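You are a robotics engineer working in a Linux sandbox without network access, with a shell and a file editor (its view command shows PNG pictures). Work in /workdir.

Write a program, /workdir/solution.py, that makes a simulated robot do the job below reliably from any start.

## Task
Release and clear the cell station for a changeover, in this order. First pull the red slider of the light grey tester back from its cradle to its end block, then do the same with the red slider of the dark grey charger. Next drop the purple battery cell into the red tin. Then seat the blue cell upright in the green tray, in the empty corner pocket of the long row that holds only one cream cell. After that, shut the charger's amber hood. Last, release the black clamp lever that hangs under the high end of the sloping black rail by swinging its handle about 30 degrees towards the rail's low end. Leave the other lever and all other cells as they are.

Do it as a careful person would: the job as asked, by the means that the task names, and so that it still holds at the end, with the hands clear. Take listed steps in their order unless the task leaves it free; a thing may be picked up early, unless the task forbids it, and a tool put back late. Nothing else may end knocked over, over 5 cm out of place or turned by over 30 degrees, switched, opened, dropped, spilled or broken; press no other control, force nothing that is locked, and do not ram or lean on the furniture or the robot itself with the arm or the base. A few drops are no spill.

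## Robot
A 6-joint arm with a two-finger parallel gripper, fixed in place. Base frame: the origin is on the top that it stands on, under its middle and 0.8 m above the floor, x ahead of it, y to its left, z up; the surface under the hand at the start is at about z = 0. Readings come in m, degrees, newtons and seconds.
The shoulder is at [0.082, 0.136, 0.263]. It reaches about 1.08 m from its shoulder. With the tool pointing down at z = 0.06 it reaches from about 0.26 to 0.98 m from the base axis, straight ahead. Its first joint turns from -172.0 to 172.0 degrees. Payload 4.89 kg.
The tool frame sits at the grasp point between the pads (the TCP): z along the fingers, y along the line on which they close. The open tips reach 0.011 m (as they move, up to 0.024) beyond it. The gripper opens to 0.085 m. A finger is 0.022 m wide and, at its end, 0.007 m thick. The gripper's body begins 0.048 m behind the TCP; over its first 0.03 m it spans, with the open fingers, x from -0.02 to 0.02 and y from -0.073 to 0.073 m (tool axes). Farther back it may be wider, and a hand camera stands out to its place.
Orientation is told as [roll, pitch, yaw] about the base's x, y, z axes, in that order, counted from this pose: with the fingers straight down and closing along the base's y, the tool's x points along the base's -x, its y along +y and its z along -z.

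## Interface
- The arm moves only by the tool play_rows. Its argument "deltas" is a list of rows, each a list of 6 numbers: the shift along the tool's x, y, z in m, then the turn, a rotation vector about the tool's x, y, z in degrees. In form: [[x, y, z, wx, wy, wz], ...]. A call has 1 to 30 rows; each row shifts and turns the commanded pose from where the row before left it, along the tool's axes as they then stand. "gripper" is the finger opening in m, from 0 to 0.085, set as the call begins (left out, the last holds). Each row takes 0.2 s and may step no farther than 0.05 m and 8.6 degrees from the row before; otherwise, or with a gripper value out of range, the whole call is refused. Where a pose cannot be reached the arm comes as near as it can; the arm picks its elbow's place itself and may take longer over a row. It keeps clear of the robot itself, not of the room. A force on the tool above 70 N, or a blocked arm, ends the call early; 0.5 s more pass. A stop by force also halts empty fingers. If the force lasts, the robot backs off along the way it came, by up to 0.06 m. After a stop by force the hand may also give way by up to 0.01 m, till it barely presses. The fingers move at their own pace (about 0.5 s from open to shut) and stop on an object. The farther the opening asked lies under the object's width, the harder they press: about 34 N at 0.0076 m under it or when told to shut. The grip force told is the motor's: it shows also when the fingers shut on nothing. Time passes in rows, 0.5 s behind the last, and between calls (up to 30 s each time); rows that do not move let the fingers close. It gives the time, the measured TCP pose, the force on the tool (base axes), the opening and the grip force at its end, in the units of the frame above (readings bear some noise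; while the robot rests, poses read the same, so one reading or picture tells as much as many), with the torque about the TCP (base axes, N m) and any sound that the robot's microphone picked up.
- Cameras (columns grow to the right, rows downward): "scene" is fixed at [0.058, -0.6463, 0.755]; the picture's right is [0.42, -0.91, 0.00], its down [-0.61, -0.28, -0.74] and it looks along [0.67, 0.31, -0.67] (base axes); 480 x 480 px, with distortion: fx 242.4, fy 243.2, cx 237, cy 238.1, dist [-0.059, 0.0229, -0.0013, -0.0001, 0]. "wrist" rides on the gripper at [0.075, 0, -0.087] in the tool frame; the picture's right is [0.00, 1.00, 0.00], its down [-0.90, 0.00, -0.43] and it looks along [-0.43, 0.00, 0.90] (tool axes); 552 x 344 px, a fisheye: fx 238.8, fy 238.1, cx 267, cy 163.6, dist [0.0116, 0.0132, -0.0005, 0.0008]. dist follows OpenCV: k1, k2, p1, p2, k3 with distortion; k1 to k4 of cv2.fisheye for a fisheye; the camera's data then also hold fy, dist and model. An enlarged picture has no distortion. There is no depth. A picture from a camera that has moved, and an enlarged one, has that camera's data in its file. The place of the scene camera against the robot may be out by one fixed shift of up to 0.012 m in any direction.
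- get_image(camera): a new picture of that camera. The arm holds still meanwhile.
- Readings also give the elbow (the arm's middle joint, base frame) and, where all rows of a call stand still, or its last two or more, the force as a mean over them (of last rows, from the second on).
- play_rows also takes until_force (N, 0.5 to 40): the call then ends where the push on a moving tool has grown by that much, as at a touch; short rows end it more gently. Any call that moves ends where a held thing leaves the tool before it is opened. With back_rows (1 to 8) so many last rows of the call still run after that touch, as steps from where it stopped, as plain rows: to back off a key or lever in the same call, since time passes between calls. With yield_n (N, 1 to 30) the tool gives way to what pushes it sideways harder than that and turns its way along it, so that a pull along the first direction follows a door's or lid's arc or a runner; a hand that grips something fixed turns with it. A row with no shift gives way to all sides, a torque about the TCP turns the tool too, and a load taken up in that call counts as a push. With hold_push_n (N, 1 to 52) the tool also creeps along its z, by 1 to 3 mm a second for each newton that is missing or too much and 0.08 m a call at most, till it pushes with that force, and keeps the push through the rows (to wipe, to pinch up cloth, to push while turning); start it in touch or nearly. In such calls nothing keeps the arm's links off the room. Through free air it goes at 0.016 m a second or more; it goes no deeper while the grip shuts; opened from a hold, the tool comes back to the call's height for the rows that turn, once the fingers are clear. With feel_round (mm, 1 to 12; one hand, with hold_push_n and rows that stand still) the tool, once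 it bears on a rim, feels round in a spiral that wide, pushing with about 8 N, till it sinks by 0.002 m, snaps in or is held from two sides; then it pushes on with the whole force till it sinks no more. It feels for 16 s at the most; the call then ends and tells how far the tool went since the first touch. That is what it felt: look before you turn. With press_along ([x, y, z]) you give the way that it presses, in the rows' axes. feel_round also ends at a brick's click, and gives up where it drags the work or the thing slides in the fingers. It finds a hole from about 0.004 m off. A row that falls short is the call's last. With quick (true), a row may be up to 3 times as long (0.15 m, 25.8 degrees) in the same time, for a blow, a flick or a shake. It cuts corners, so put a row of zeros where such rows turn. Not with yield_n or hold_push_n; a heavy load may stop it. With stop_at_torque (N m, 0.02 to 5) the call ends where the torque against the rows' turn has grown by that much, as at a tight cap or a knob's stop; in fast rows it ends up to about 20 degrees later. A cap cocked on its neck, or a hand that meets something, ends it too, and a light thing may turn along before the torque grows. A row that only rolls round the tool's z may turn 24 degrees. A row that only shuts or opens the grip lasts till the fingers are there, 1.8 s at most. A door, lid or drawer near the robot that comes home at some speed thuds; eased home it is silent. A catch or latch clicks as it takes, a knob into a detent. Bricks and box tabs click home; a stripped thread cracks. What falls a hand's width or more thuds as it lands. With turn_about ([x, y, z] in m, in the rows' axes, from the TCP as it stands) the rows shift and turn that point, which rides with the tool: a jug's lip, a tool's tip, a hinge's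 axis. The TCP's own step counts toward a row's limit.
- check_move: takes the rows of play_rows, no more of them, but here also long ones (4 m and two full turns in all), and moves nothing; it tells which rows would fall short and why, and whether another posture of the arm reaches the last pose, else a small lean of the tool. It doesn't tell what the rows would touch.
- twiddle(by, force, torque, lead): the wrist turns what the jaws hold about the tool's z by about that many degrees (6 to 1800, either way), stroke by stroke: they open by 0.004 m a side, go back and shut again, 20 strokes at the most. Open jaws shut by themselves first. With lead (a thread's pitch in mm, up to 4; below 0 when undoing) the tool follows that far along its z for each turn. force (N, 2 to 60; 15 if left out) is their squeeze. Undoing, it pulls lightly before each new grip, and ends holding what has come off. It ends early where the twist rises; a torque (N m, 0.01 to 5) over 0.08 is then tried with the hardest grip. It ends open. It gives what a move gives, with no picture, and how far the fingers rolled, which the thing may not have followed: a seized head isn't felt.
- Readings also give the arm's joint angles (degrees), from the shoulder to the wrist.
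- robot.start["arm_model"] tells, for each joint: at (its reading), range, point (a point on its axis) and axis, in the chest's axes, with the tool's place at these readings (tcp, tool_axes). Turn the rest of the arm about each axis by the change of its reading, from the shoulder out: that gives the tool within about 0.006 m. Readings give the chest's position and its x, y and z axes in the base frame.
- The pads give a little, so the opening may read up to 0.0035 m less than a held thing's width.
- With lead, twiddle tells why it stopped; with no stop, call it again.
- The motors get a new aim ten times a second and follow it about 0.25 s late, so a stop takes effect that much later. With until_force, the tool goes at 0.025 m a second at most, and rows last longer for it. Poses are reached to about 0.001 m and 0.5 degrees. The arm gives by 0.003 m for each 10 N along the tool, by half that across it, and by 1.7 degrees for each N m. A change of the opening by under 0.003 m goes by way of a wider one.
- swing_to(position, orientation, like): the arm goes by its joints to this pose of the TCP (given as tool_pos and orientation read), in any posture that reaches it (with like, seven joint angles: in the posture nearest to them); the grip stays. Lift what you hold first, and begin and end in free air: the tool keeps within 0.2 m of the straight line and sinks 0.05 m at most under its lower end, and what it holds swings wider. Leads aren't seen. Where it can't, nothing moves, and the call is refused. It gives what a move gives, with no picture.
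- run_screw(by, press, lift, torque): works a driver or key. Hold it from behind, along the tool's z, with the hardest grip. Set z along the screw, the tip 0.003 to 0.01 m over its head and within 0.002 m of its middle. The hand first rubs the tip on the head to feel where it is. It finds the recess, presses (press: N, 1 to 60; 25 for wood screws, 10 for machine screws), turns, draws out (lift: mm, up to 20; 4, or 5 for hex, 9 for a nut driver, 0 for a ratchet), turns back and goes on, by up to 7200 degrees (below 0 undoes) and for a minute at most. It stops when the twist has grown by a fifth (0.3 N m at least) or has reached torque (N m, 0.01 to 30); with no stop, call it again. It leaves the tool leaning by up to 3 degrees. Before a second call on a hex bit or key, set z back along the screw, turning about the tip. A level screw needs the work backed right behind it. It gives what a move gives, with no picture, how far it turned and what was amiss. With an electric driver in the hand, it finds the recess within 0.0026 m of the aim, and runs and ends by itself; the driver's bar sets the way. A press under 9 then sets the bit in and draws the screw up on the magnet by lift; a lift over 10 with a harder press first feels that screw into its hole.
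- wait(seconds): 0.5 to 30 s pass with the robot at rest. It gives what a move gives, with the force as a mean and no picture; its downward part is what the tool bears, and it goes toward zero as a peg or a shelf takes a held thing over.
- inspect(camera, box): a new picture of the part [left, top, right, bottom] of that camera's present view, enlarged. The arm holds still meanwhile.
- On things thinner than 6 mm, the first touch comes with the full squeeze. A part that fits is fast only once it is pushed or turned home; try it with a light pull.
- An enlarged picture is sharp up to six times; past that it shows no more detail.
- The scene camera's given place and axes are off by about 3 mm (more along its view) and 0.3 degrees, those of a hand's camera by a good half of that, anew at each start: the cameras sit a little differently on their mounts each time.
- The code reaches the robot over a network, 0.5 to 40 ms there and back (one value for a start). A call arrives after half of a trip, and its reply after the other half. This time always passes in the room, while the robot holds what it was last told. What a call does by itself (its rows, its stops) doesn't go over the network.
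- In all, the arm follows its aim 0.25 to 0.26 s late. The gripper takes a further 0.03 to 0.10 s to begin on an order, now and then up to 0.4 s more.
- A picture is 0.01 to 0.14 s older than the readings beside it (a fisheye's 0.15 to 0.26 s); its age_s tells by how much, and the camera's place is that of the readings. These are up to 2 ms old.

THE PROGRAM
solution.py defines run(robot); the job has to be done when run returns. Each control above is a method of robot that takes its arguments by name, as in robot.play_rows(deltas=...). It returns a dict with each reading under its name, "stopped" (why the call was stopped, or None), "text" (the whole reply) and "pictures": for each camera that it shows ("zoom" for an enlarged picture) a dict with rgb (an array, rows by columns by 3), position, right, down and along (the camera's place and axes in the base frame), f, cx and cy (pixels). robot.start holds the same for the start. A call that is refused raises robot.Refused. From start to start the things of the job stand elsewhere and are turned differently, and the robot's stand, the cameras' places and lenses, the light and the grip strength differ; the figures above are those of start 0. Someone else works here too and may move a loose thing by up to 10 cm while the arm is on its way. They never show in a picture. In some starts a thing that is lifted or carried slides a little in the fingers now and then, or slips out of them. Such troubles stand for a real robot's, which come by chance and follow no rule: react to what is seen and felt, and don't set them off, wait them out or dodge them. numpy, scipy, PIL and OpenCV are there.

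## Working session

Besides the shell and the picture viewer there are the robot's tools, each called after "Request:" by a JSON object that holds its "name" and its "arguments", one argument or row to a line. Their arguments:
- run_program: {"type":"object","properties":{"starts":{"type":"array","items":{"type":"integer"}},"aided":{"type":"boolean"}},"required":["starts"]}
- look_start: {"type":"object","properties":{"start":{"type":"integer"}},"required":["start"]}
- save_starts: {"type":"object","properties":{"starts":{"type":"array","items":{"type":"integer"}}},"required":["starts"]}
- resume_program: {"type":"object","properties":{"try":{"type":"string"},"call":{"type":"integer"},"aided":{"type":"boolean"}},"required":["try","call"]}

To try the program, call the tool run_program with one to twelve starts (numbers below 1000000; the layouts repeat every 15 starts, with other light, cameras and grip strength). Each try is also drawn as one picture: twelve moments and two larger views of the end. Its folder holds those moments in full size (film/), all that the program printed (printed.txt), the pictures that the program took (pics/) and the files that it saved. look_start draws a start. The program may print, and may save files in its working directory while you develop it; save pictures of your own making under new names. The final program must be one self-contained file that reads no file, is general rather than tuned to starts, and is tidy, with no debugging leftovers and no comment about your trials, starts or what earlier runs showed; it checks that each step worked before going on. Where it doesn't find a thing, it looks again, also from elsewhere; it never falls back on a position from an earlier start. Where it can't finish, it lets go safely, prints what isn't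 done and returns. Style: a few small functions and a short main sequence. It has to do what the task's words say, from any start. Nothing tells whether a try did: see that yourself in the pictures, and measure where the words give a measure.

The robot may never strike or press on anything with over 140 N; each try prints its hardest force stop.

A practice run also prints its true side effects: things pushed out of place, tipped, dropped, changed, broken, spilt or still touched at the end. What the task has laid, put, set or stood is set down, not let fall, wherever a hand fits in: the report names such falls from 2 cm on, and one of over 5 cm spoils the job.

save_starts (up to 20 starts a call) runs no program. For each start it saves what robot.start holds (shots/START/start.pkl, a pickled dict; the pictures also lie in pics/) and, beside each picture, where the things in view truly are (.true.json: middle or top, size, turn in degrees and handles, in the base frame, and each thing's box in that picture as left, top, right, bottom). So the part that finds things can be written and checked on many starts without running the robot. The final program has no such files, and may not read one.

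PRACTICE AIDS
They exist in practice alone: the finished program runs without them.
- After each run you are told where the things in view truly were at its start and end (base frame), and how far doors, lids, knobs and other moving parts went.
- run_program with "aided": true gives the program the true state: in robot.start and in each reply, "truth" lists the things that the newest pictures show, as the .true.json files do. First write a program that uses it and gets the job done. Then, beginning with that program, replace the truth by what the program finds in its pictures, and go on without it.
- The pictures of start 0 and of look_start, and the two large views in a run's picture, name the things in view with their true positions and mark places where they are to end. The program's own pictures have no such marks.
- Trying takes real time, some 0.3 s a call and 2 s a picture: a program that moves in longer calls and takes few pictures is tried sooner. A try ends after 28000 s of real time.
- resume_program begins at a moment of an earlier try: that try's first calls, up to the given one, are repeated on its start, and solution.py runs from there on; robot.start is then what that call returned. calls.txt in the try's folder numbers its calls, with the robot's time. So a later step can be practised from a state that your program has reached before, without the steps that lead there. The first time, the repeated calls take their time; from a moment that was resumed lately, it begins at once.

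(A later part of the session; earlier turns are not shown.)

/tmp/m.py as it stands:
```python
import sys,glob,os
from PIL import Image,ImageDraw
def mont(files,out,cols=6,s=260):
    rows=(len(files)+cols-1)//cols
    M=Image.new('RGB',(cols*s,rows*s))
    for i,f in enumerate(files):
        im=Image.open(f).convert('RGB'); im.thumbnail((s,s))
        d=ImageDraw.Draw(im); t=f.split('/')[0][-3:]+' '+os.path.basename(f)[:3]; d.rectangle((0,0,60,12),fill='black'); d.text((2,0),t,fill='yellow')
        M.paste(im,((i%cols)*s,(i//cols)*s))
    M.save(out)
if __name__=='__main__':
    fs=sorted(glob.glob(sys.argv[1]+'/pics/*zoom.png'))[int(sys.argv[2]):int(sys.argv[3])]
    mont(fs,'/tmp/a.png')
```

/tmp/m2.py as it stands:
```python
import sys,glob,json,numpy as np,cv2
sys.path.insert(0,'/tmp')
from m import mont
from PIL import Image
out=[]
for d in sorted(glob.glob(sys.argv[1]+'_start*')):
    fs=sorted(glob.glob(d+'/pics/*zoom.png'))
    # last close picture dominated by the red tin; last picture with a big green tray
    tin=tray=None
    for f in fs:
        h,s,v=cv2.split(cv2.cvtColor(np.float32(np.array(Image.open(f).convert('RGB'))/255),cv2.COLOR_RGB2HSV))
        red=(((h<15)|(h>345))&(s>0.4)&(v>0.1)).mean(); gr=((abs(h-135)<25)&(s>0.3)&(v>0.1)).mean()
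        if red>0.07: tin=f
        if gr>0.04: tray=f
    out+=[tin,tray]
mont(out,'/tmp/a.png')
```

Request:
{"name": "run_program", "arguments": {
  "starts": [358,373,357,352,351,349,348,345,346,350]
}}

```text
start 358: the program ran to its end; ended at 207 s after 142 calls; force stops 0; side effects: none; picture: runs/051_start358/film.png
truly, at the start (base frame, m): red tester probe middle [0.607, -0.328, 0.056], slid to 0.013 (shut 0.0, open 0.013); red charger probe middle [0.316, -0.332, 0.056], slid to 0.013 (shut 0.0, open 0.013); purple returned cell middle [0.421, -0.517, 0.035], turned 54.0 degrees; red reject tin middle [0.586, -0.112, 0.048], turned -88.0 degrees; blue returned cell middle [0.45, -0.372, 0.035], turned 0.0 degrees; green finished tray pocket one top [0.721, -0.254, 0.003], turned 0.0 degrees; amber charger hood middle [0.277, -0.268, 0.093], turned to 80.0 degrees (shut 0.0, open 80.0); left black clamp lever middle [0.914, -0.05, 0.209], turned to -0.0 degrees (shut 0.0, open 32.0); orange charge button middle [0.398, -0.33, 0.045], slid to -0.0 (shut 0.0, open 0.003); black charge dial middle [0.378, -0.253, 0.049], turned to 0.0 degrees (shut 0.0, open 90.0)
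truly, at the end (base frame, m): red tester probe middle [0.62, -0.328, 0.056], slid to 0.0 (shut 0.0, open 0.013); red charger probe middle [0.329, -0.332, 0.056], slid to 0.0001 (shut 0.0, open 0.013); red reject tin middle [0.585, -0.112, 0.048], turned -88.0 degrees; blue returned cell middle [0.721, -0.253, 0.038], turned 10.0 degrees; green finished tray pocket one top [0.721, -0.254, 0.003], turned 0.0 degrees; amber charger hood middle [0.277, -0.332, 0.073], turned to -0.0 degrees (shut 0.0, open 80.0); left black clamp lever middle [0.925, -0.05, 0.213], turned to 32.0 degrees (shut 0.0, open 32.0); new cell middle [0.833, -0.233, 0.038], turned -20.0 degrees; new cell middle [0.833, -0.195, 0.038], turned -141.0 degrees; new cell middle [0.871, -0.233, 0.038], turned -176.0 degrees; new cell middle [0.871, -0.195, 0.038], turned 136.0 degrees; new cell middle [0.909, -0.233, 0.038], turned -9.0 degrees; labelled cell middle [0.759, -0.178, 0.038], turned -71.0 degrees; new cell middle [0.947, -0.233, 0.038], turned 29.0 degrees; black infeed tray middle [0.89, -0.214, 0.013], turned 0.0 degrees; labelled cell middle [0.759, -0.14, 0.038], turned -46.0 degrees
truly, parts that move: red tester probe slides from 0 (shut) to 13 (open) mm: 13 at the start, 0 to 13 on the way, 0 at the end; red charger probe slides from 0 (shut) to 13 (open) mm: 13 at the start, 0.1 to 13 on the way, 0.1 at the end; amber charger hood turns from 0 (shut) to 80 (open) degrees: 80 at the start, -0 to 80 on the way, -0 at the end; left black clamp lever turns from 0 (shut) to 32 (open) degrees: -0 at the start, -0 to 32 on the way, 32 at the end; orange charge button slides from 0 (shut) to 3 (open) mm: -0 at the start, -0 to -0 on the way, -0 at the end; black charge dial turns from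 0 (shut) to 90 (open) degrees: 0 at the start, 0 to 0 on the way, 0 at the end; charger contact pin slides from 0 (shut) to 4 (open) mm: -0 at the start, -0 to -0 on the way, -0 at the end; green test button slides from 0 (shut) to 3 (open) mm: -0 at the start, -0 to -0 on the way, -0 at the end
All steps are done.

start 373: the program ran to its end; ended at 200 s after 139 calls; force stops 0; side effects: none; picture: runs/051_start373/film.png
truly, at the start (base frame, m): red tester probe middle [0.607, -0.328, 0.056], slid to 0.013 (shut 0.0, open 0.013); red charger probe middle [0.316, -0.332, 0.056], slid to 0.013 (shut 0.0, open 0.013); purple returned cell middle [0.421, -0.517, 0.035], turned 54.0 degrees; red reject tin middle [0.586, -0.112, 0.048], turned -88.0 degrees; blue returned cell middle [0.45, -0.372, 0.035], turned 0.0 degrees; green finished tray pocket one top [0.721, -0.254, 0.003], turned 0.0 degrees; amber charger hood middle [0.277, -0.268, 0.093], turned to 80.0 degrees (shut 0.0, open 80.0); left black clamp lever middle [0.914, -0.05, 0.209], turned to -0.0 degrees (shut 0.0, open 32.0); black charge dial middle [0.378, -0.253, 0.049], turned to 0.0 degrees (shut 0.0, open 90.0); orange charge button middle [0.398, -0.33, 0.045], slid to -0.0 (shut 0.0, open 0.003); green test button middle [0.628, -0.247, 0.045], slid to -0.0 (shut 0.0, open 0.003)
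truly, at the end (base frame, m): red charger probe middle [0.329, -0.332, 0.056], slid to 0.0002 (shut 0.0, open 0.013); red reject tin middle [0.586, -0.112, 0.048], turned -88.0 degrees; amber charger hood middle [0.277, -0.332, 0.073], turned to -0.0 degrees (shut 0.0, open 80.0); left black clamp lever middle [0.925, -0.05, 0.213], turned to 32.0 degrees (shut 0.0, open 32.0); new cell middle [0.833, -0.233, 0.038], turned -20.0 degrees; new cell middle [0.833, -0.195, 0.038], turned -141.0 degrees; new cell middle [0.871, -0.233, 0.038], turned -176.0 degrees; new cell middle [0.871, -0.195, 0.038], turned 136.0 degrees; new cell middle [0.909, -0.233, 0.038], turned -9.0 degrees; labelled cell middle [0.759, -0.178, 0.038], turned -71.0 degrees; new cell middle [0.947, -0.233, 0.038], turned 29.0 degrees; black infeed tray middle [0.89, -0.214, 0.013], turned 0.0 degrees; labelled cell middle [0.759, -0.14, 0.038], turned -46.0 degrees; labelled cell middle [0.721, -0.14, 0.038], turned 63.0 degrees; green finished tray middle [0.74, -0.197, 0.013], turned 0.0 degrees; white feed button middle [1.029, -0.333, 0.057], slid to -0.0 (shut 0.0, open 0.003)
truly, parts that move: red tester probe slides from 0 (shut) to 13 (open) mm: 13 at the start, 0 to 13 on the way, -0 at the end; red charger probe slides from 0 (shut) to 13 (open) mm: 13 at the start, 0.2 to 13 on the way, 0.2 at the end; amber charger hood turns from 0 (shut) to 80 (open) degrees: 80 at the start, -0 to 80 on the way, -0 at the end; left black clamp lever turns from 0 (shut) to 32 (open) degrees: -0 at the start, -0 to 32 on the way, 32 at the end; black charge dial turns from 0 (shut) to 90 (open) degrees: 0 at the start, 0 to 0 on the way, 0 at the end; orange charge button slides from 0 (shut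) to 3 (open) mm: -0 at the start, -0 to -0 on the way, -0 at the end; green test button slides from 0 (shut) to 3 (open) mm: -0 at the start, -0 to -0 on the way, -0 at the end; tester contact pin slides from 0 (shut) to 4 (open) mm: -0 at the start, -0 to -0 on the way, -0 at the end
All steps are done.

start 357: the program ran to its end; ended at 210 s after 145 calls; force stops 0; side effects: none; picture: runs/051_start357/film.png
truly, at the start (base frame, m): red tester probe middle [0.707, -0.328, 0.056], slid to 0.013 (shut 0.0, open 0.013); red charger probe middle [0.416, -0.332, 0.056], slid to 0.013 (shut 0.0, open 0.013); purple returned cell middle [0.588, -0.427, 0.035], turned 14.0 degrees; red reject tin middle [0.535, 0.043, 0.048], turned -26.0 degrees; blue returned cell middle [0.55, -0.423, 0.035], turned 0.0 degrees; green finished tray pocket one top [0.821, -0.305, 0.003], turned 0.0 degrees; amber charger hood middle [0.377, -0.268, 0.093], turned to 80.0 degrees (shut 0.0, open 80.0); left black clamp lever middle [1.014, -0.05, 0.209], turned to -0.0 degrees (shut 0.0, open 32.0); black charge dial middle [0.478, -0.253, 0.049], turned to 0.0 degrees (shut 0.0, open 90.0)
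truly, at the end (base frame, m): red tester probe middle [0.72, -0.328, 0.056], slid to 0.0 (shut 0.0, open 0.013); red charger probe middle [0.429, -0.332, 0.056], slid to 0.0002 (shut 0.0, open 0.013); red reject tin middle [0.534, 0.043, 0.048], turned -25.0 degrees; blue returned cell middle [0.821, -0.304, 0.038], turned -24.0 degrees; green finished tray pocket one top [0.821, -0.305, 0.003], turned 0.0 degrees; amber charger hood middle [0.377, -0.332, 0.073], turned to -0.0 degrees (shut 0.0, open 80.0); left black clamp lever middle [1.025, -0.05, 0.213], turned to 32.0 degrees (shut 0.0, open 32.0); new cell middle [0.933, -0.246, 0.038], turned -141.0 degrees; new cell middle [0.971, -0.246, 0.038], turned 136.0 degrees; new cell middle [0.933, -0.284, 0.038], turned -20.0 degrees; new cell middle [0.971, -0.284, 0.038], turned -176.0 degrees; labelled cell middle [0.859, -0.229, 0.038], turned -71.0 degrees; labelled cell middle [0.859, -0.191, 0.038], turned -46.0 degrees; new cell middle [1.009, -0.284, 0.038], turned -9.0 degrees; black infeed tray middle [0.99, -0.265, 0.013], turned 0.0 degrees; new cell middle [1.047, -0.284, 0.038], turned 29.0 degrees
truly, parts that move: red tester probe slides from 0 (shut) to 13 (open) mm: 13 at the start, 0 to 13 on the way, 0 at the end; red charger probe slides from 0 (shut) to 13 (open) mm: 13 at the start, 0.2 to 13 on the way, 0.2 at the end; amber charger hood turns from 0 (shut) to 80 (open) degrees: 80 at the start, -0 to 80 on the way, -0 at the end; left black clamp lever turns from 0 (shut) to 32 (open) degrees: -0 at the start, -0 to 32 on the way, 32 at the end; black charge dial turns from 0 (shut) to 90 (open) degrees: 0 at the start, 0 to 0 on the way, 0 at the end; orange charge button slides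 from 0 (shut) to 3 (open) mm: -0 at the start, -0 to -0 on the way, -0 at the end; green test button slides from 0 (shut) to 3 (open) mm: -0 at the start, -0 to -0 on the way, -0 at the end; top left drawer slides from 0 (shut) to 380 (open) mm: 0 at the start, 0 to 0 on the way, 0 at the end
All steps are done.

start 352: the program ran to its end; ended at 214 s after 169 calls; force stops 0; side effects: none; picture: runs/051_start352/film.png
truly, at the start (base frame, m): red tester probe middle [0.661, 0.197, 0.056], slid to 0.013 (shut 0.0, open 0.013); red charger probe middle [0.458, -0.011, 0.056], slid to 0.013 (shut 0.0, open 0.013); purple returned cell middle [0.753, 0.008, 0.035], turned -95.0 degrees; red reject tin middle [0.226, 0.274, 0.048], turned -128.0 degrees; blue returned cell middle [0.595, 0.041, 0.035], turned 45.0 degrees; green finished tray pocket one top [0.704, 0.316, 0.003], turned 45.0 degrees; amber charger hood middle [0.385, 0.006, 0.093], turned to 80.0 degrees (shut 0.0, open 80.0); left black clamp lever middle [0.682, 0.611, 0.209], turned to -0.0 degrees (shut 0.0, open 32.0); orange charge button middle [0.515, 0.048, 0.045], slid to -0.0 (shut 0.0, open 0.003); black charge dial middle [0.446, 0.088, 0.049], turned to 0.0 degrees (shut 0.0, open 90.0)
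truly, at the end (base frame, m): red tester probe middle [0.671, 0.207, 0.056], slid to 0.0 (shut 0.0, open 0.013); red charger probe middle [0.468, -0.002, 0.056], slid to -0.0 (shut 0.0, open 0.013); red reject tin middle [0.225, 0.274, 0.048], turned -128.0 degrees; blue returned cell middle [0.703, 0.317, 0.038], turned 55.0 degrees; green finished tray pocket one top [0.702, 0.316, 0.003], turned 44.0 degrees; amber charger hood middle [0.431, -0.039, 0.073], turned to -0.0 degrees (shut 0.0, open 80.0); left black clamp lever middle [0.689, 0.619, 0.213], turned to 32.0 degrees (shut 0.0, open 32.0); new cell middle [0.741, 0.437, 0.038], turned -96.0 degrees; new cell middle [0.768, 0.464, 0.038], turned -179.0 degrees; new cell middle [0.768, 0.41, 0.038], turned 24.0 degrees; new cell middle [0.795, 0.437, 0.038], turned -131.0 degrees; new cell middle [0.822, 0.464, 0.038], turned 36.0 degrees; labelled cell middle [0.676, 0.397, 0.038], turned -27.0 degrees; new cell middle [0.849, 0.491, 0.038], turned 74.0 degrees; labelled cell middle [0.649, 0.424, 0.038], turned -2.0 degrees; black infeed tray middle [0.795, 0.464, 0.013], turned 45.0 degrees
truly, parts that move: red tester probe slides from 0 (shut) to 13 (open) mm: 13 at the start, 0 to 13 on the way, 0 at the end; red charger probe slides from 0 (shut) to 13 (open) mm: 13 at the start, -0 to 13 on the way, -0 at the end; amber charger hood turns from 0 (shut) to 80 (open) degrees: 80 at the start, -0 to 80 on the way, -0 at the end; left black clamp lever turns from 0 (shut) to 32 (open) degrees: -0 at the start, -0 to 32 on the way, 32 at the end; orange charge button slides from 0 (shut) to 3 (open) mm: -0 at the start, -0 to -0 on the way, -0 at the end; black charge dial turns from 0 (shut) to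 90 (open) degrees: 0 at the start, 0 to 0 on the way, 0 at the end; green test button slides from 0 (shut) to 3 (open) mm: -0 at the start, -0 to -0 on the way, -0 at the end; top left drawer slides from 0 (shut) to 380 (open) mm: 0 at the start, 0 to 0 on the way, 0 at the end
All steps are done.

start 351: the program ran to its end; ended at 210 s after 146 calls; force stops 0; side effects: none; picture: runs/051_start351/film.png
truly, at the start (base frame, m): red tester probe middle [0.268, -0.732, 0.056], slid to 0.013 (shut 0.0, open 0.013); red charger probe middle [0.06, -0.529, 0.056], slid to 0.013 (shut 0.0, open 0.013); purple returned cell middle [-0.026, -0.834, 0.035], turned -85.0 degrees; red reject tin middle [0.35, -0.405, 0.048], turned 125.0 degrees; blue returned cell middle [0.091, -0.687, 0.035], turned -45.0 degrees; green finished tray pocket one top [0.366, -0.795, 0.003], turned -45.0 degrees; amber charger hood middle [0.077, -0.456, 0.093], turned to 80.0 degrees (shut 0.0, open 80.0); left black clamp lever middle [0.682, -0.752, 0.209], turned to -0.0 degrees (shut 0.0, open 32.0)
truly, at the end (base frame, m): red tester probe middle [0.278, -0.741, 0.056], slid to 0.0 (shut 0.0, open 0.013); red charger probe middle [0.069, -0.538, 0.056], slid to 0.0001 (shut 0.0, open 0.013); purple returned cell middle [0.344, -0.389, 0.039], turned -50.0 degrees; red reject tin middle [0.35, -0.405, 0.048], turned 125.0 degrees; blue returned cell middle [0.367, -0.795, 0.038], turned -54.0 degrees; green finished tray pocket one top [0.366, -0.795, 0.003], turned -45.0 degrees; amber charger hood middle [0.032, -0.502, 0.073], turned to -0.0 degrees (shut 0.0, open 80.0); left black clamp lever middle [0.69, -0.76, 0.213], turned to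 32.0 degrees (shut 0.0, open 32.0); new cell middle [0.487, -0.833, 0.038], turned 174.0 degrees; new cell middle [0.514, -0.86, 0.038], turned 91.0 degrees; new cell middle [0.46, -0.86, 0.038], turned -65.0 degrees; new cell middle [0.487, -0.887, 0.038], turned 139.0 degrees; labelled cell middle [0.446, -0.768, 0.038], turned -116.0 degrees; labelled cell middle [0.473, -0.742, 0.038], turned -91.0 degrees; new cell middle [0.514, -0.913, 0.038], turned -54.0 degrees; black infeed tray middle [0.514, -0.887, 0.013], turned -45.0 degrees
truly, parts that move: red tester probe slides from 0 (shut) to 13 (open) mm: 13 at the start, 0 to 13 on the way, 0 at the end; red charger probe slides from 0 (shut) to 13 (open) mm: 13 at the start, 0.1 to 13 on the way, 0.1 at the end; amber charger hood turns from 0 (shut) to 80 (open) degrees: 80 at the start, -0 to 80 on the way, -0 at the end; left black clamp lever turns from 0 (shut) to 32 (open) degrees: -0 at the start, -0 to 32 on the way, 32 at the end; orange charge button slides from 0 (shut) to 3 (open) mm: -0 at the start, -0 to -0 on the way, -0 at the end; green test button slides from 0 (shut) to 3 (open) mm: -0 at the start, -0 to -0 on the way, -0 at the end; black charge dial turns from 0 (shut) to 90 (open) degrees: 0 at the start, 0 to 0 on the way, 0 at the end; top left drawer slides from 0 (shut) to 380 (open) mm: 0 at the start, 0 to 0 on the way, 0 at the end
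All steps are done.

start 349: the program ran to its end; ended at 207 s after 148 calls; force stops 0; side effects: none; picture: runs/051_start349/film.png
truly, at the start (base frame, m): red tester probe middle [0.607, -0.328, 0.056], slid to 0.013 (shut 0.0, open 0.013); red charger probe middle [0.316, -0.332, 0.056], slid to 0.013 (shut 0.0, open 0.013); purple returned cell middle [0.399, -0.47, 0.035], turned -152.0 degrees; red reject tin middle [0.361, -0.111, 0.048], turned 161.0 degrees; blue returned cell middle [0.45, -0.495, 0.035], turned 0.0 degrees; green finished tray pocket one top [0.721, -0.377, 0.003], turned 0.0 degrees; amber charger hood middle [0.277, -0.268, 0.093], turned to 80.0 degrees (shut 0.0, open 80.0); left black clamp lever middle [0.914, -0.05, 0.209], turned to -0.0 degrees (shut 0.0, open 32.0); green test button middle [0.628, -0.247, 0.045], slid to -0.0 (shut 0.0, open 0.003); labelled cell middle [0.721, -0.263, 0.038], turned 63.0 degrees; labelled cell middle [0.759, -0.263, 0.038], turned -46.0 degrees; labelled cell middle [0.759, -0.301, 0.038], turned -71.0 degrees; black charge dial middle [0.378, -0.253, 0.049], turned to 0.0 degrees (shut 0.0, open 90.0); green finished tray middle [0.74, -0.32, 0.013], turned 0.0 degrees; orange charge button middle [0.398, -0.33, 0.045], slid to -0.0 (shut 0.0, open 0.003); new cell middle [0.833, -0.318, 0.038], turned -141.0 degrees
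truly, at the end (base frame, m): red tester probe middle [0.62, -0.328, 0.056], slid to 0.0003 (shut 0.0, open 0.013); red charger probe middle [0.329, -0.332, 0.056], slid to 0.0002 (shut 0.0, open 0.013); purple returned cell middle [0.365, -0.125, 0.039], turned -175.0 degrees; red reject tin middle [0.361, -0.111, 0.048], turned 161.0 degrees; amber charger hood middle [0.277, -0.332, 0.073], turned to -0.0 degrees (shut 0.0, open 80.0); left black clamp lever middle [0.925, -0.05, 0.213], turned to 32.0 degrees (shut 0.0, open 32.0); new cell middle [0.871, -0.318, 0.038], turned 136.0 degrees; new cell middle [0.833, -0.356, 0.038], turned -20.0 degrees; new cell middle [0.871, -0.356, 0.038], turned -176.0 degrees; new cell middle [0.909, -0.356, 0.038], turned -9.0 degrees; black infeed tray middle [0.89, -0.337, 0.013], turned 0.0 degrees; new cell middle [0.947, -0.356, 0.038], turned 29.0 degrees; green finished tray middle [0.74, -0.32, 0.013], turned 0.0 degrees; white feed button middle [1.029, -0.333, 0.057], slid to -0.0 (shut 0.0, open 0.003); battery cell middle [1.014, 0.009, 0.319], turned 180.0 degrees; blue push button middle [1.069, -0.333, 0.057], slid to -0.0 (shut 0.0, open 0.003)
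truly, parts that move: red tester probe slides from 0 (shut) to 13 (open) mm: 13 at the start, 0.3 to 13 on the way, 0.3 at the end; red charger probe slides from 0 (shut) to 13 (open) mm: 13 at the start, 0.2 to 13 on the way, 0.2 at the end; amber charger hood turns from 0 (shut) to 80 (open) degrees: 80 at the start, -0 to 80 on the way, -0 at the end; left black clamp lever turns from 0 (shut) to 32 (open) degrees: -0 at the start, -0 to 32 on the way, 32 at the end; green test button slides from 0 (shut) to 3 (open) mm: -0 at the start, -0 to -0 on the way, -0 at the end; black charge dial turns from 0 (shut) to 90 (open) degrees: 0 at the start, 0 to 0 on the way, 0 at the end; orange charge button slides from 0 (shut) to 3 (open) mm: -0 at the start, -0 to -0 on the way, -0 at the end; tester contact pin slides from 0 (shut) to 4 (open) mm: -0 at the start, -0 to -0 on the way, -0 at the end
All steps are done.

start 348: the program ran to its end; ended at 204 s after 145 calls; force stops 0; side effects: none; picture: runs/051_start348/film.png
truly, at the start (base frame, m): red tester probe middle [0.328, 0.607, 0.056], slid to 0.013 (shut 0.0, open 0.013); red charger probe middle [0.332, 0.316, 0.056], slid to 0.013 (shut 0.0, open 0.013); purple returned cell middle [0.552, 0.798, 0.035], turned 64.0 degrees; red reject tin middle [0.085, 0.525, 0.048], turned 155.0 degrees; blue returned cell middle [0.408, 0.45, 0.035], turned 90.0 degrees; green finished tray pocket one top [0.29, 0.721, 0.003], turned 90.0 degrees; amber charger hood middle [0.268, 0.277, 0.093], turned to 80.0 degrees (shut 0.0, open 80.0); left black clamp lever middle [0.05, 0.914, 0.209], turned to -0.0 degrees (shut 0.0, open 32.0); green test button middle [0.247, 0.628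, 0.045], slid to -0.0 (shut 0.0, open 0.003); labelled cell middle [0.176, 0.721, 0.038], turned 153.0 degrees; labelled cell middle [0.176, 0.759, 0.038], turned 44.0 degrees; labelled cell middle [0.214, 0.759, 0.038], turned 19.0 degrees; green finished tray middle [0.233, 0.74, 0.013], turned 90.0 degrees; battery cell middle [-0.009, 1.014, 0.319], turned -90.0 degrees; black charge dial middle [0.253, 0.378, 0.049], turned to 0.0 degrees (shut 0.0, open 90.0)
truly, at the end (base frame, m): purple returned cell middle [0.069, 0.539, 0.015], turned -20.0 degrees; red reject tin middle [0.085, 0.526, 0.048], turned 154.0 degrees; left black clamp lever middle [0.05, 0.925, 0.213], turned to 32.0 degrees (shut 0.0, open 32.0); new cell middle [0.231, 0.833, 0.038], turned -51.0 degrees; new cell middle [0.231, 0.871, 0.038], turned -134.0 degrees; new cell middle [0.269, 0.833, 0.038], turned 70.0 degrees; new cell middle [0.269, 0.871, 0.038], turned -86.0 degrees; new cell middle [0.269, 0.909, 0.038], turned 81.0 degrees; labelled cell middle [0.214, 0.759, 0.038], turned 19.0 degrees; labelled cell middle [0.176, 0.759, 0.038], turned 44.0 degrees; new cell middle [0.269, 0.947, 0.038], turned 119.0 degrees; black infeed tray middle [0.25, 0.89, 0.013], turned 90.0 degrees; labelled cell middle [0.176, 0.721, 0.038], turned 153.0 degrees; green finished tray middle [0.233, 0.74, 0.013], turned 90.0 degrees; white feed button middle [0.333, 1.029, 0.057], slid to -0.0 (shut 0.0, open 0.003); battery cell middle [-0.009, 1.014, 0.319], turned -90.0 degrees
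truly, parts that move: red tester probe slides from 0 (shut) to 13 (open) mm: 13 at the start, 0 to 13 on the way, 0 at the end; red charger probe slides from 0 (shut) to 13 (open) mm: 13 at the start, 0.3 to 13 on the way, 0.3 at the end; amber charger hood turns from 0 (shut) to 80 (open) degrees: 80 at the start, -0 to 80 on the way, -0 at the end; left black clamp lever turns from 0 (shut) to 32 (open) degrees: -0 at the start, -0 to 32 on the way, 32 at the end; green test button slides from 0 (shut) to 3 (open) mm: -0 at the start, -0 to -0 on the way, -0 at the end; black charge dial turns from 0 (shut) to 90 (open) degrees: 0 at the start, 0 to 0 on the way, 0 at the end; tester contact pin slides from 0 (shut) to 4 (open) mm: -0 at the start, -0 to -0 on the way, -0 at the end; orange charge button slides from 0 (shut) to 3 (open) mm: -0 at the start, -0 to -0 on the way, -0 at the end
All steps are done.

start 345: the program ran to its end; ended at 214 s after 146 calls; force stops 0; side effects: none; picture: runs/051_start345/film.png
truly, at the start (base frame, m): red tester probe middle [0.707, -0.328, 0.056], slid to 0.013 (shut 0.0, open 0.013); red charger probe middle [0.416, -0.332, 0.056], slid to 0.013 (shut 0.0, open 0.013); purple returned cell middle [0.864, -0.483, 0.035], turned -2.0 degrees; red reject tin middle [0.761, -0.045, 0.048], turned 154.0 degrees; blue returned cell middle [0.55, -0.435, 0.035], turned 0.0 degrees; green finished tray pocket one top [0.821, -0.317, 0.003], turned 0.0 degrees; amber charger hood middle [0.377, -0.268, 0.093], turned to 80.0 degrees (shut 0.0, open 80.0); left black clamp lever middle [1.014, -0.05, 0.209], turned to -0.0 degrees (shut 0.0, open 32.0); black charge dial middle [0.478, -0.253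, 0.049], turned to 0.0 degrees (shut 0.0, open 90.0); orange charge button middle [0.498, -0.33, 0.045], slid to -0.0 (shut 0.0, open 0.003); green test button middle [0.728, -0.247, 0.045], slid to -0.0 (shut 0.0, open 0.003)
truly, at the end (base frame, m): red tester probe middle [0.72, -0.328, 0.056], slid to 0.0 (shut 0.0, open 0.013); red charger probe middle [0.429, -0.332, 0.056], slid to 0.0 (shut 0.0, open 0.013); purple returned cell middle [0.757, -0.048, 0.039], turned 41.0 degrees; red reject tin middle [0.761, -0.045, 0.048], turned 154.0 degrees; blue returned cell middle [0.821, -0.318, 0.038], turned 21.0 degrees; green finished tray pocket one top [0.821, -0.317, 0.003], turned 0.0 degrees; amber charger hood middle [0.377, -0.332, 0.073], turned to -0.0 degrees (shut 0.0, open 80.0); left black clamp lever middle [1.025, -0.05, 0.213], turned to 32.0 degrees (shut 0.0, open 32.0); new cell middle [0.933, -0.258, 0.038], turned -141.0 degrees; new cell middle [0.971, -0.258, 0.038], turned 136.0 degrees; new cell middle [0.933, -0.296, 0.038], turned -20.0 degrees; new cell middle [0.971, -0.296, 0.038], turned -176.0 degrees; labelled cell middle [0.859, -0.203, 0.038], turned -46.0 degrees; labelled cell middle [0.859, -0.241, 0.038], turned -71.0 degrees; new cell middle [1.009, -0.296, 0.038], turned -9.0 degrees; black infeed tray middle [0.99, -0.277, 0.013], turned 0.0 degrees
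truly, parts that move: red tester probe slides from 0 (shut) to 13 (open) mm: 13 at the start, 0 to 13 on the way, 0 at the end; red charger probe slides from 0 (shut) to 13 (open) mm: 13 at the start, 0 to 13 on the way, 0 at the end; amber charger hood turns from 0 (shut) to 80 (open) degrees: 80 at the start, -0 to 80 on the way, -0 at the end; left black clamp lever turns from 0 (shut) to 32 (open) degrees: -0 at the start, -0 to 32 on the way, 32 at the end; black charge dial turns from 0 (shut) to 90 (open) degrees: 0 at the start, 0 to 0 on the way, 0 at the end; orange charge button slides from 0 (shut) to 3 (open) mm: -0 at the start, -0 to -0 on the way, -0 at the end; green test button slides from 0 (shut) to 3 (open) mm: -0 at the start, -0 to -0 on the way, -0 at the end; top left drawer slides from 0 (shut) to 380 (open) mm: 0 at the start, 0 to 0 on the way, 0 at the end
All steps are done.

start 346: the program ran to its end; ended at 211 s after 145 calls; force stops 0; side effects: none; picture: runs/051_start346/film.png
truly, at the start (base frame, m): red tester probe middle [0.707, -0.328, 0.056], slid to 0.013 (shut 0.0, open 0.013); red charger probe middle [0.416, -0.332, 0.056], slid to 0.013 (shut 0.0, open 0.013); purple returned cell middle [0.895, -0.39, 0.035], turned 0.0 degrees; red reject tin middle [0.534, 0.027, 0.048], turned -134.0 degrees; blue returned cell middle [0.55, -0.399, 0.035], turned 0.0 degrees; green finished tray pocket one top [0.821, -0.281, 0.003], turned 0.0 degrees; amber charger hood middle [0.377, -0.268, 0.093], turned to 80.0 degrees (shut 0.0, open 80.0); left black clamp lever middle [1.014, -0.05, 0.209], turned to -0.0 degrees (shut 0.0, open 32.0); black charge dial middle [0.478, -0.253, 0.049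], turned to 0.0 degrees (shut 0.0, open 90.0); green test button middle [0.728, -0.247, 0.045], slid to -0.0 (shut 0.0, open 0.003); labelled cell middle [0.821, -0.167, 0.038], turned 63.0 degrees; labelled cell middle [0.859, -0.167, 0.038], turned -46.0 degrees; orange charge button middle [0.498, -0.33, 0.045], slid to -0.0 (shut 0.0, open 0.003)
truly, at the end (base frame, m): red tester probe middle [0.72, -0.328, 0.056], slid to 0.0 (shut 0.0, open 0.013); red charger probe middle [0.429, -0.332, 0.056], slid to 0.0001 (shut 0.0, open 0.013); red reject tin middle [0.535, 0.027, 0.048], turned -134.0 degrees; blue returned cell middle [0.821, -0.281, 0.038], turned 51.0 degrees; green finished tray pocket one top [0.821, -0.281, 0.003], turned 0.0 degrees; amber charger hood middle [0.377, -0.332, 0.073], turned to -0.0 degrees (shut 0.0, open 80.0); left black clamp lever middle [1.025, -0.05, 0.213], turned to 32.0 degrees (shut 0.0, open 32.0); new cell middle [0.933, -0.222, 0.038], turned -141.0 degrees; new cell middle [0.971, -0.222, 0.038], turned 136.0 degrees; new cell middle [0.933, -0.26, 0.038], turned -20.0 degrees; new cell middle [0.971, -0.26, 0.038], turned -176.0 degrees; new cell middle [1.009, -0.26, 0.038], turned -9.0 degrees; labelled cell middle [0.859, -0.205, 0.038], turned -71.0 degrees; labelled cell middle [0.859, -0.167, 0.038], turned -46.0 degrees; new cell middle [1.047, -0.26, 0.038], turned 29.0 degrees; black infeed tray middle [0.99, -0.241, 0.013], turned 0.0 degrees
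truly, parts that move: red tester probe slides from 0 (shut) to 13 (open) mm: 13 at the start, 0 to 13 on the way, 0 at the end; red charger probe slides from 0 (shut) to 13 (open) mm: 13 at the start, 0.1 to 13 on the way, 0.1 at the end; amber charger hood turns from 0 (shut) to 80 (open) degrees: 80 at the start, -0 to 80 on the way, -0 at the end; left black clamp lever turns from 0 (shut) to 32 (open) degrees: -0 at the start, -0 to 32 on the way, 32 at the end; black charge dial turns from 0 (shut) to 90 (open) degrees: 0 at the start, 0 to 0 on the way, 0 at the end; green test button slides from 0 (shut) to 3 (open) mm: -0 at the start, -0 to -0 on the way, -0 at the end; orange charge button slides from 0 (shut) to 3 (open) mm: -0 at the start, -0 to -0 on the way, -0 at the end; top left drawer slides from 0 (shut) to 380 (open) mm: 0 at the start, 0 to 0 on the way, 0 at the end
All steps are done.

start 350: the program ran to its end; ended at 212 s after 145 calls; force stops 0; side effects: none; picture: runs/051_start350/film.png
truly, at the start (base frame, m): red tester probe middle [0.707, -0.328, 0.056], slid to 0.013 (shut 0.0, open 0.013); red charger probe middle [0.416, -0.332, 0.056], slid to 0.013 (shut 0.0, open 0.013); purple returned cell middle [0.666, -0.396, 0.035], turned -123.0 degrees; red reject tin middle [0.484, -0.081, 0.048], turned -34.0 degrees; blue returned cell middle [0.55, -0.399, 0.035], turned 0.0 degrees; green finished tray pocket one top [0.821, -0.281, 0.003], turned 0.0 degrees; amber charger hood middle [0.377, -0.268, 0.093], turned to 80.0 degrees (shut 0.0, open 80.0); left black clamp lever middle [1.014, -0.05, 0.209], turned to -0.0 degrees (shut 0.0, open 32.0)
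truly, at the end (base frame, m): red tester probe middle [0.72, -0.328, 0.056], slid to 0.0001 (shut 0.0, open 0.013); red charger probe middle [0.429, -0.332, 0.056], slid to 0.0001 (shut 0.0, open 0.013); purple returned cell middle [0.484, -0.079, 0.039], turned -125.0 degrees; red reject tin middle [0.484, -0.081, 0.048], turned -34.0 degrees; blue returned cell middle [0.821, -0.282, 0.038], turned 52.0 degrees; green finished tray pocket one top [0.821, -0.281, 0.003], turned 0.0 degrees; amber charger hood middle [0.377, -0.332, 0.073], turned to -0.0 degrees (shut 0.0, open 80.0); left black clamp lever middle [1.025, -0.05, 0.213], turned to 32.0 degrees (shut 0.0, open 32.0); new cell middle [0.933, -0.222, 0.038], turned -141.0 degrees; new cell middle [0.971, -0.222, 0.038], turned 136.0 degrees; new cell middle [0.933, -0.26, 0.038], turned -20.0 degrees; new cell middle [0.971, -0.26, 0.038], turned -176.0 degrees; new cell middle [1.009, -0.26, 0.038], turned -9.0 degrees; labelled cell middle [0.859, -0.205, 0.038], turned -71.0 degrees; labelled cell middle [0.859, -0.167, 0.038], turned -46.0 degrees; new cell middle [1.047, -0.26, 0.038], turned 29.0 degrees
truly, parts that move: red tester probe slides from 0 (shut) to 13 (open) mm: 13 at the start, 0.1 to 13 on the way, 0.1 at the end; red charger probe slides from 0 (shut) to 13 (open) mm: 13 at the start, 0.1 to 13 on the way, 0.1 at the end; amber charger hood turns from 0 (shut) to 80 (open) degrees: 80 at the start, -0 to 80 on the way, -0 at the end; left black clamp lever turns from 0 (shut) to 32 (open) degrees: -0 at the start, -0 to 32 on the way, 32 at the end; black charge dial turns from 0 (shut) to 90 (open) degrees: 0 at the start, 0 to 0 on the way, 0 at the end; green test button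 slides from 0 (shut) to 3 (open) mm: -0 at the start, -0 to -0 on the way, -0 at the end; orange charge button slides from 0 (shut) to 3 (open) mm: -0 at the start, -0 to -0 on the way, -0 at the end; charger contact pin slides from 0 (shut) to 4 (open) mm: -0 at the start, -0 to -0 on the way, -0 at the end
All steps are done.
```

```bash
cd /workdir/runs; python3 /tmp/m2.py 051; awk '{print $4}' 051_start352/calls.txt | uniq -c | awk '$1>3' ; sed -n 62,135p 051_start352/calls.txt | awk '{printf "%s:%s:%s ", $1,$2,substr($4,1,5)}'
```

```text
      9 inspect
      8 inspect
      8 play_rows
      6 play_rows
      4 play_rows
      4 check_move
      6 check_move
      4 play_rows
      4 play_rows
      7 play_rows
      8 play_rows
62:72.4:play_ 63:74.0:play_ 64:74.1:check 65:75.9:play_ 66:76.0:inspe 67:76.9:play_ 68:77.2:check 69:78.5:play_ 70:81.1:play_ 71:82.6:play_ 72:82.6:inspe 73:84.2:check 74:85.5:play_ 75:89.7:play_ 76:90.6:play_ 77:91.9:play_ 78:92.1:check 79:92.2:check 80:92.2:check 81:92.2:check 82:94.0:play_ 83:98.4:play_ 84:98.4:inspe 85:98.8:check 86:98.9:check 87:98.9:check 88:98.9:check 89:99.0:check 90:99.0:check 91:100.7:play_ 92:100.8:inspe 93:101.1:check 94:102.5:play_ 95:108.2:play_ 96:109.2:play_ 97:110.9:play_ 98:111.2:check 99:112.5:play_ 100:112.5:inspe 101:112.9:check 102:113.9:play_ 103:114.4:check 104:117.9:play_ 105:119.4:play_ 106:119.5:inspe 107:120.5:check 108:121.9:play_ 109:125.8:play_ 110:126.8:play_ 111:128.1:play_ 112:128.1:inspe 113:128.4:check 114:130.2:play_ 115:132.1:play_ 116:132.2:inspe 117:132.4:check 118:135.8:play_ 119:135.8:inspe 120:136.1:check 121:136.2:check 122:138.0:play_ 123:139.3:play_ 124:142.3:play_ 125:142.3:inspe 126:142.6:inspe 127:144.3:play_ 128:146.0:play_ 129:147.0:wait 130:151.6:play_ 131:152.6:wait 132:153.6:play_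 133:155.1:play_ 134:155.2:check 135:156.7:play_ 
```

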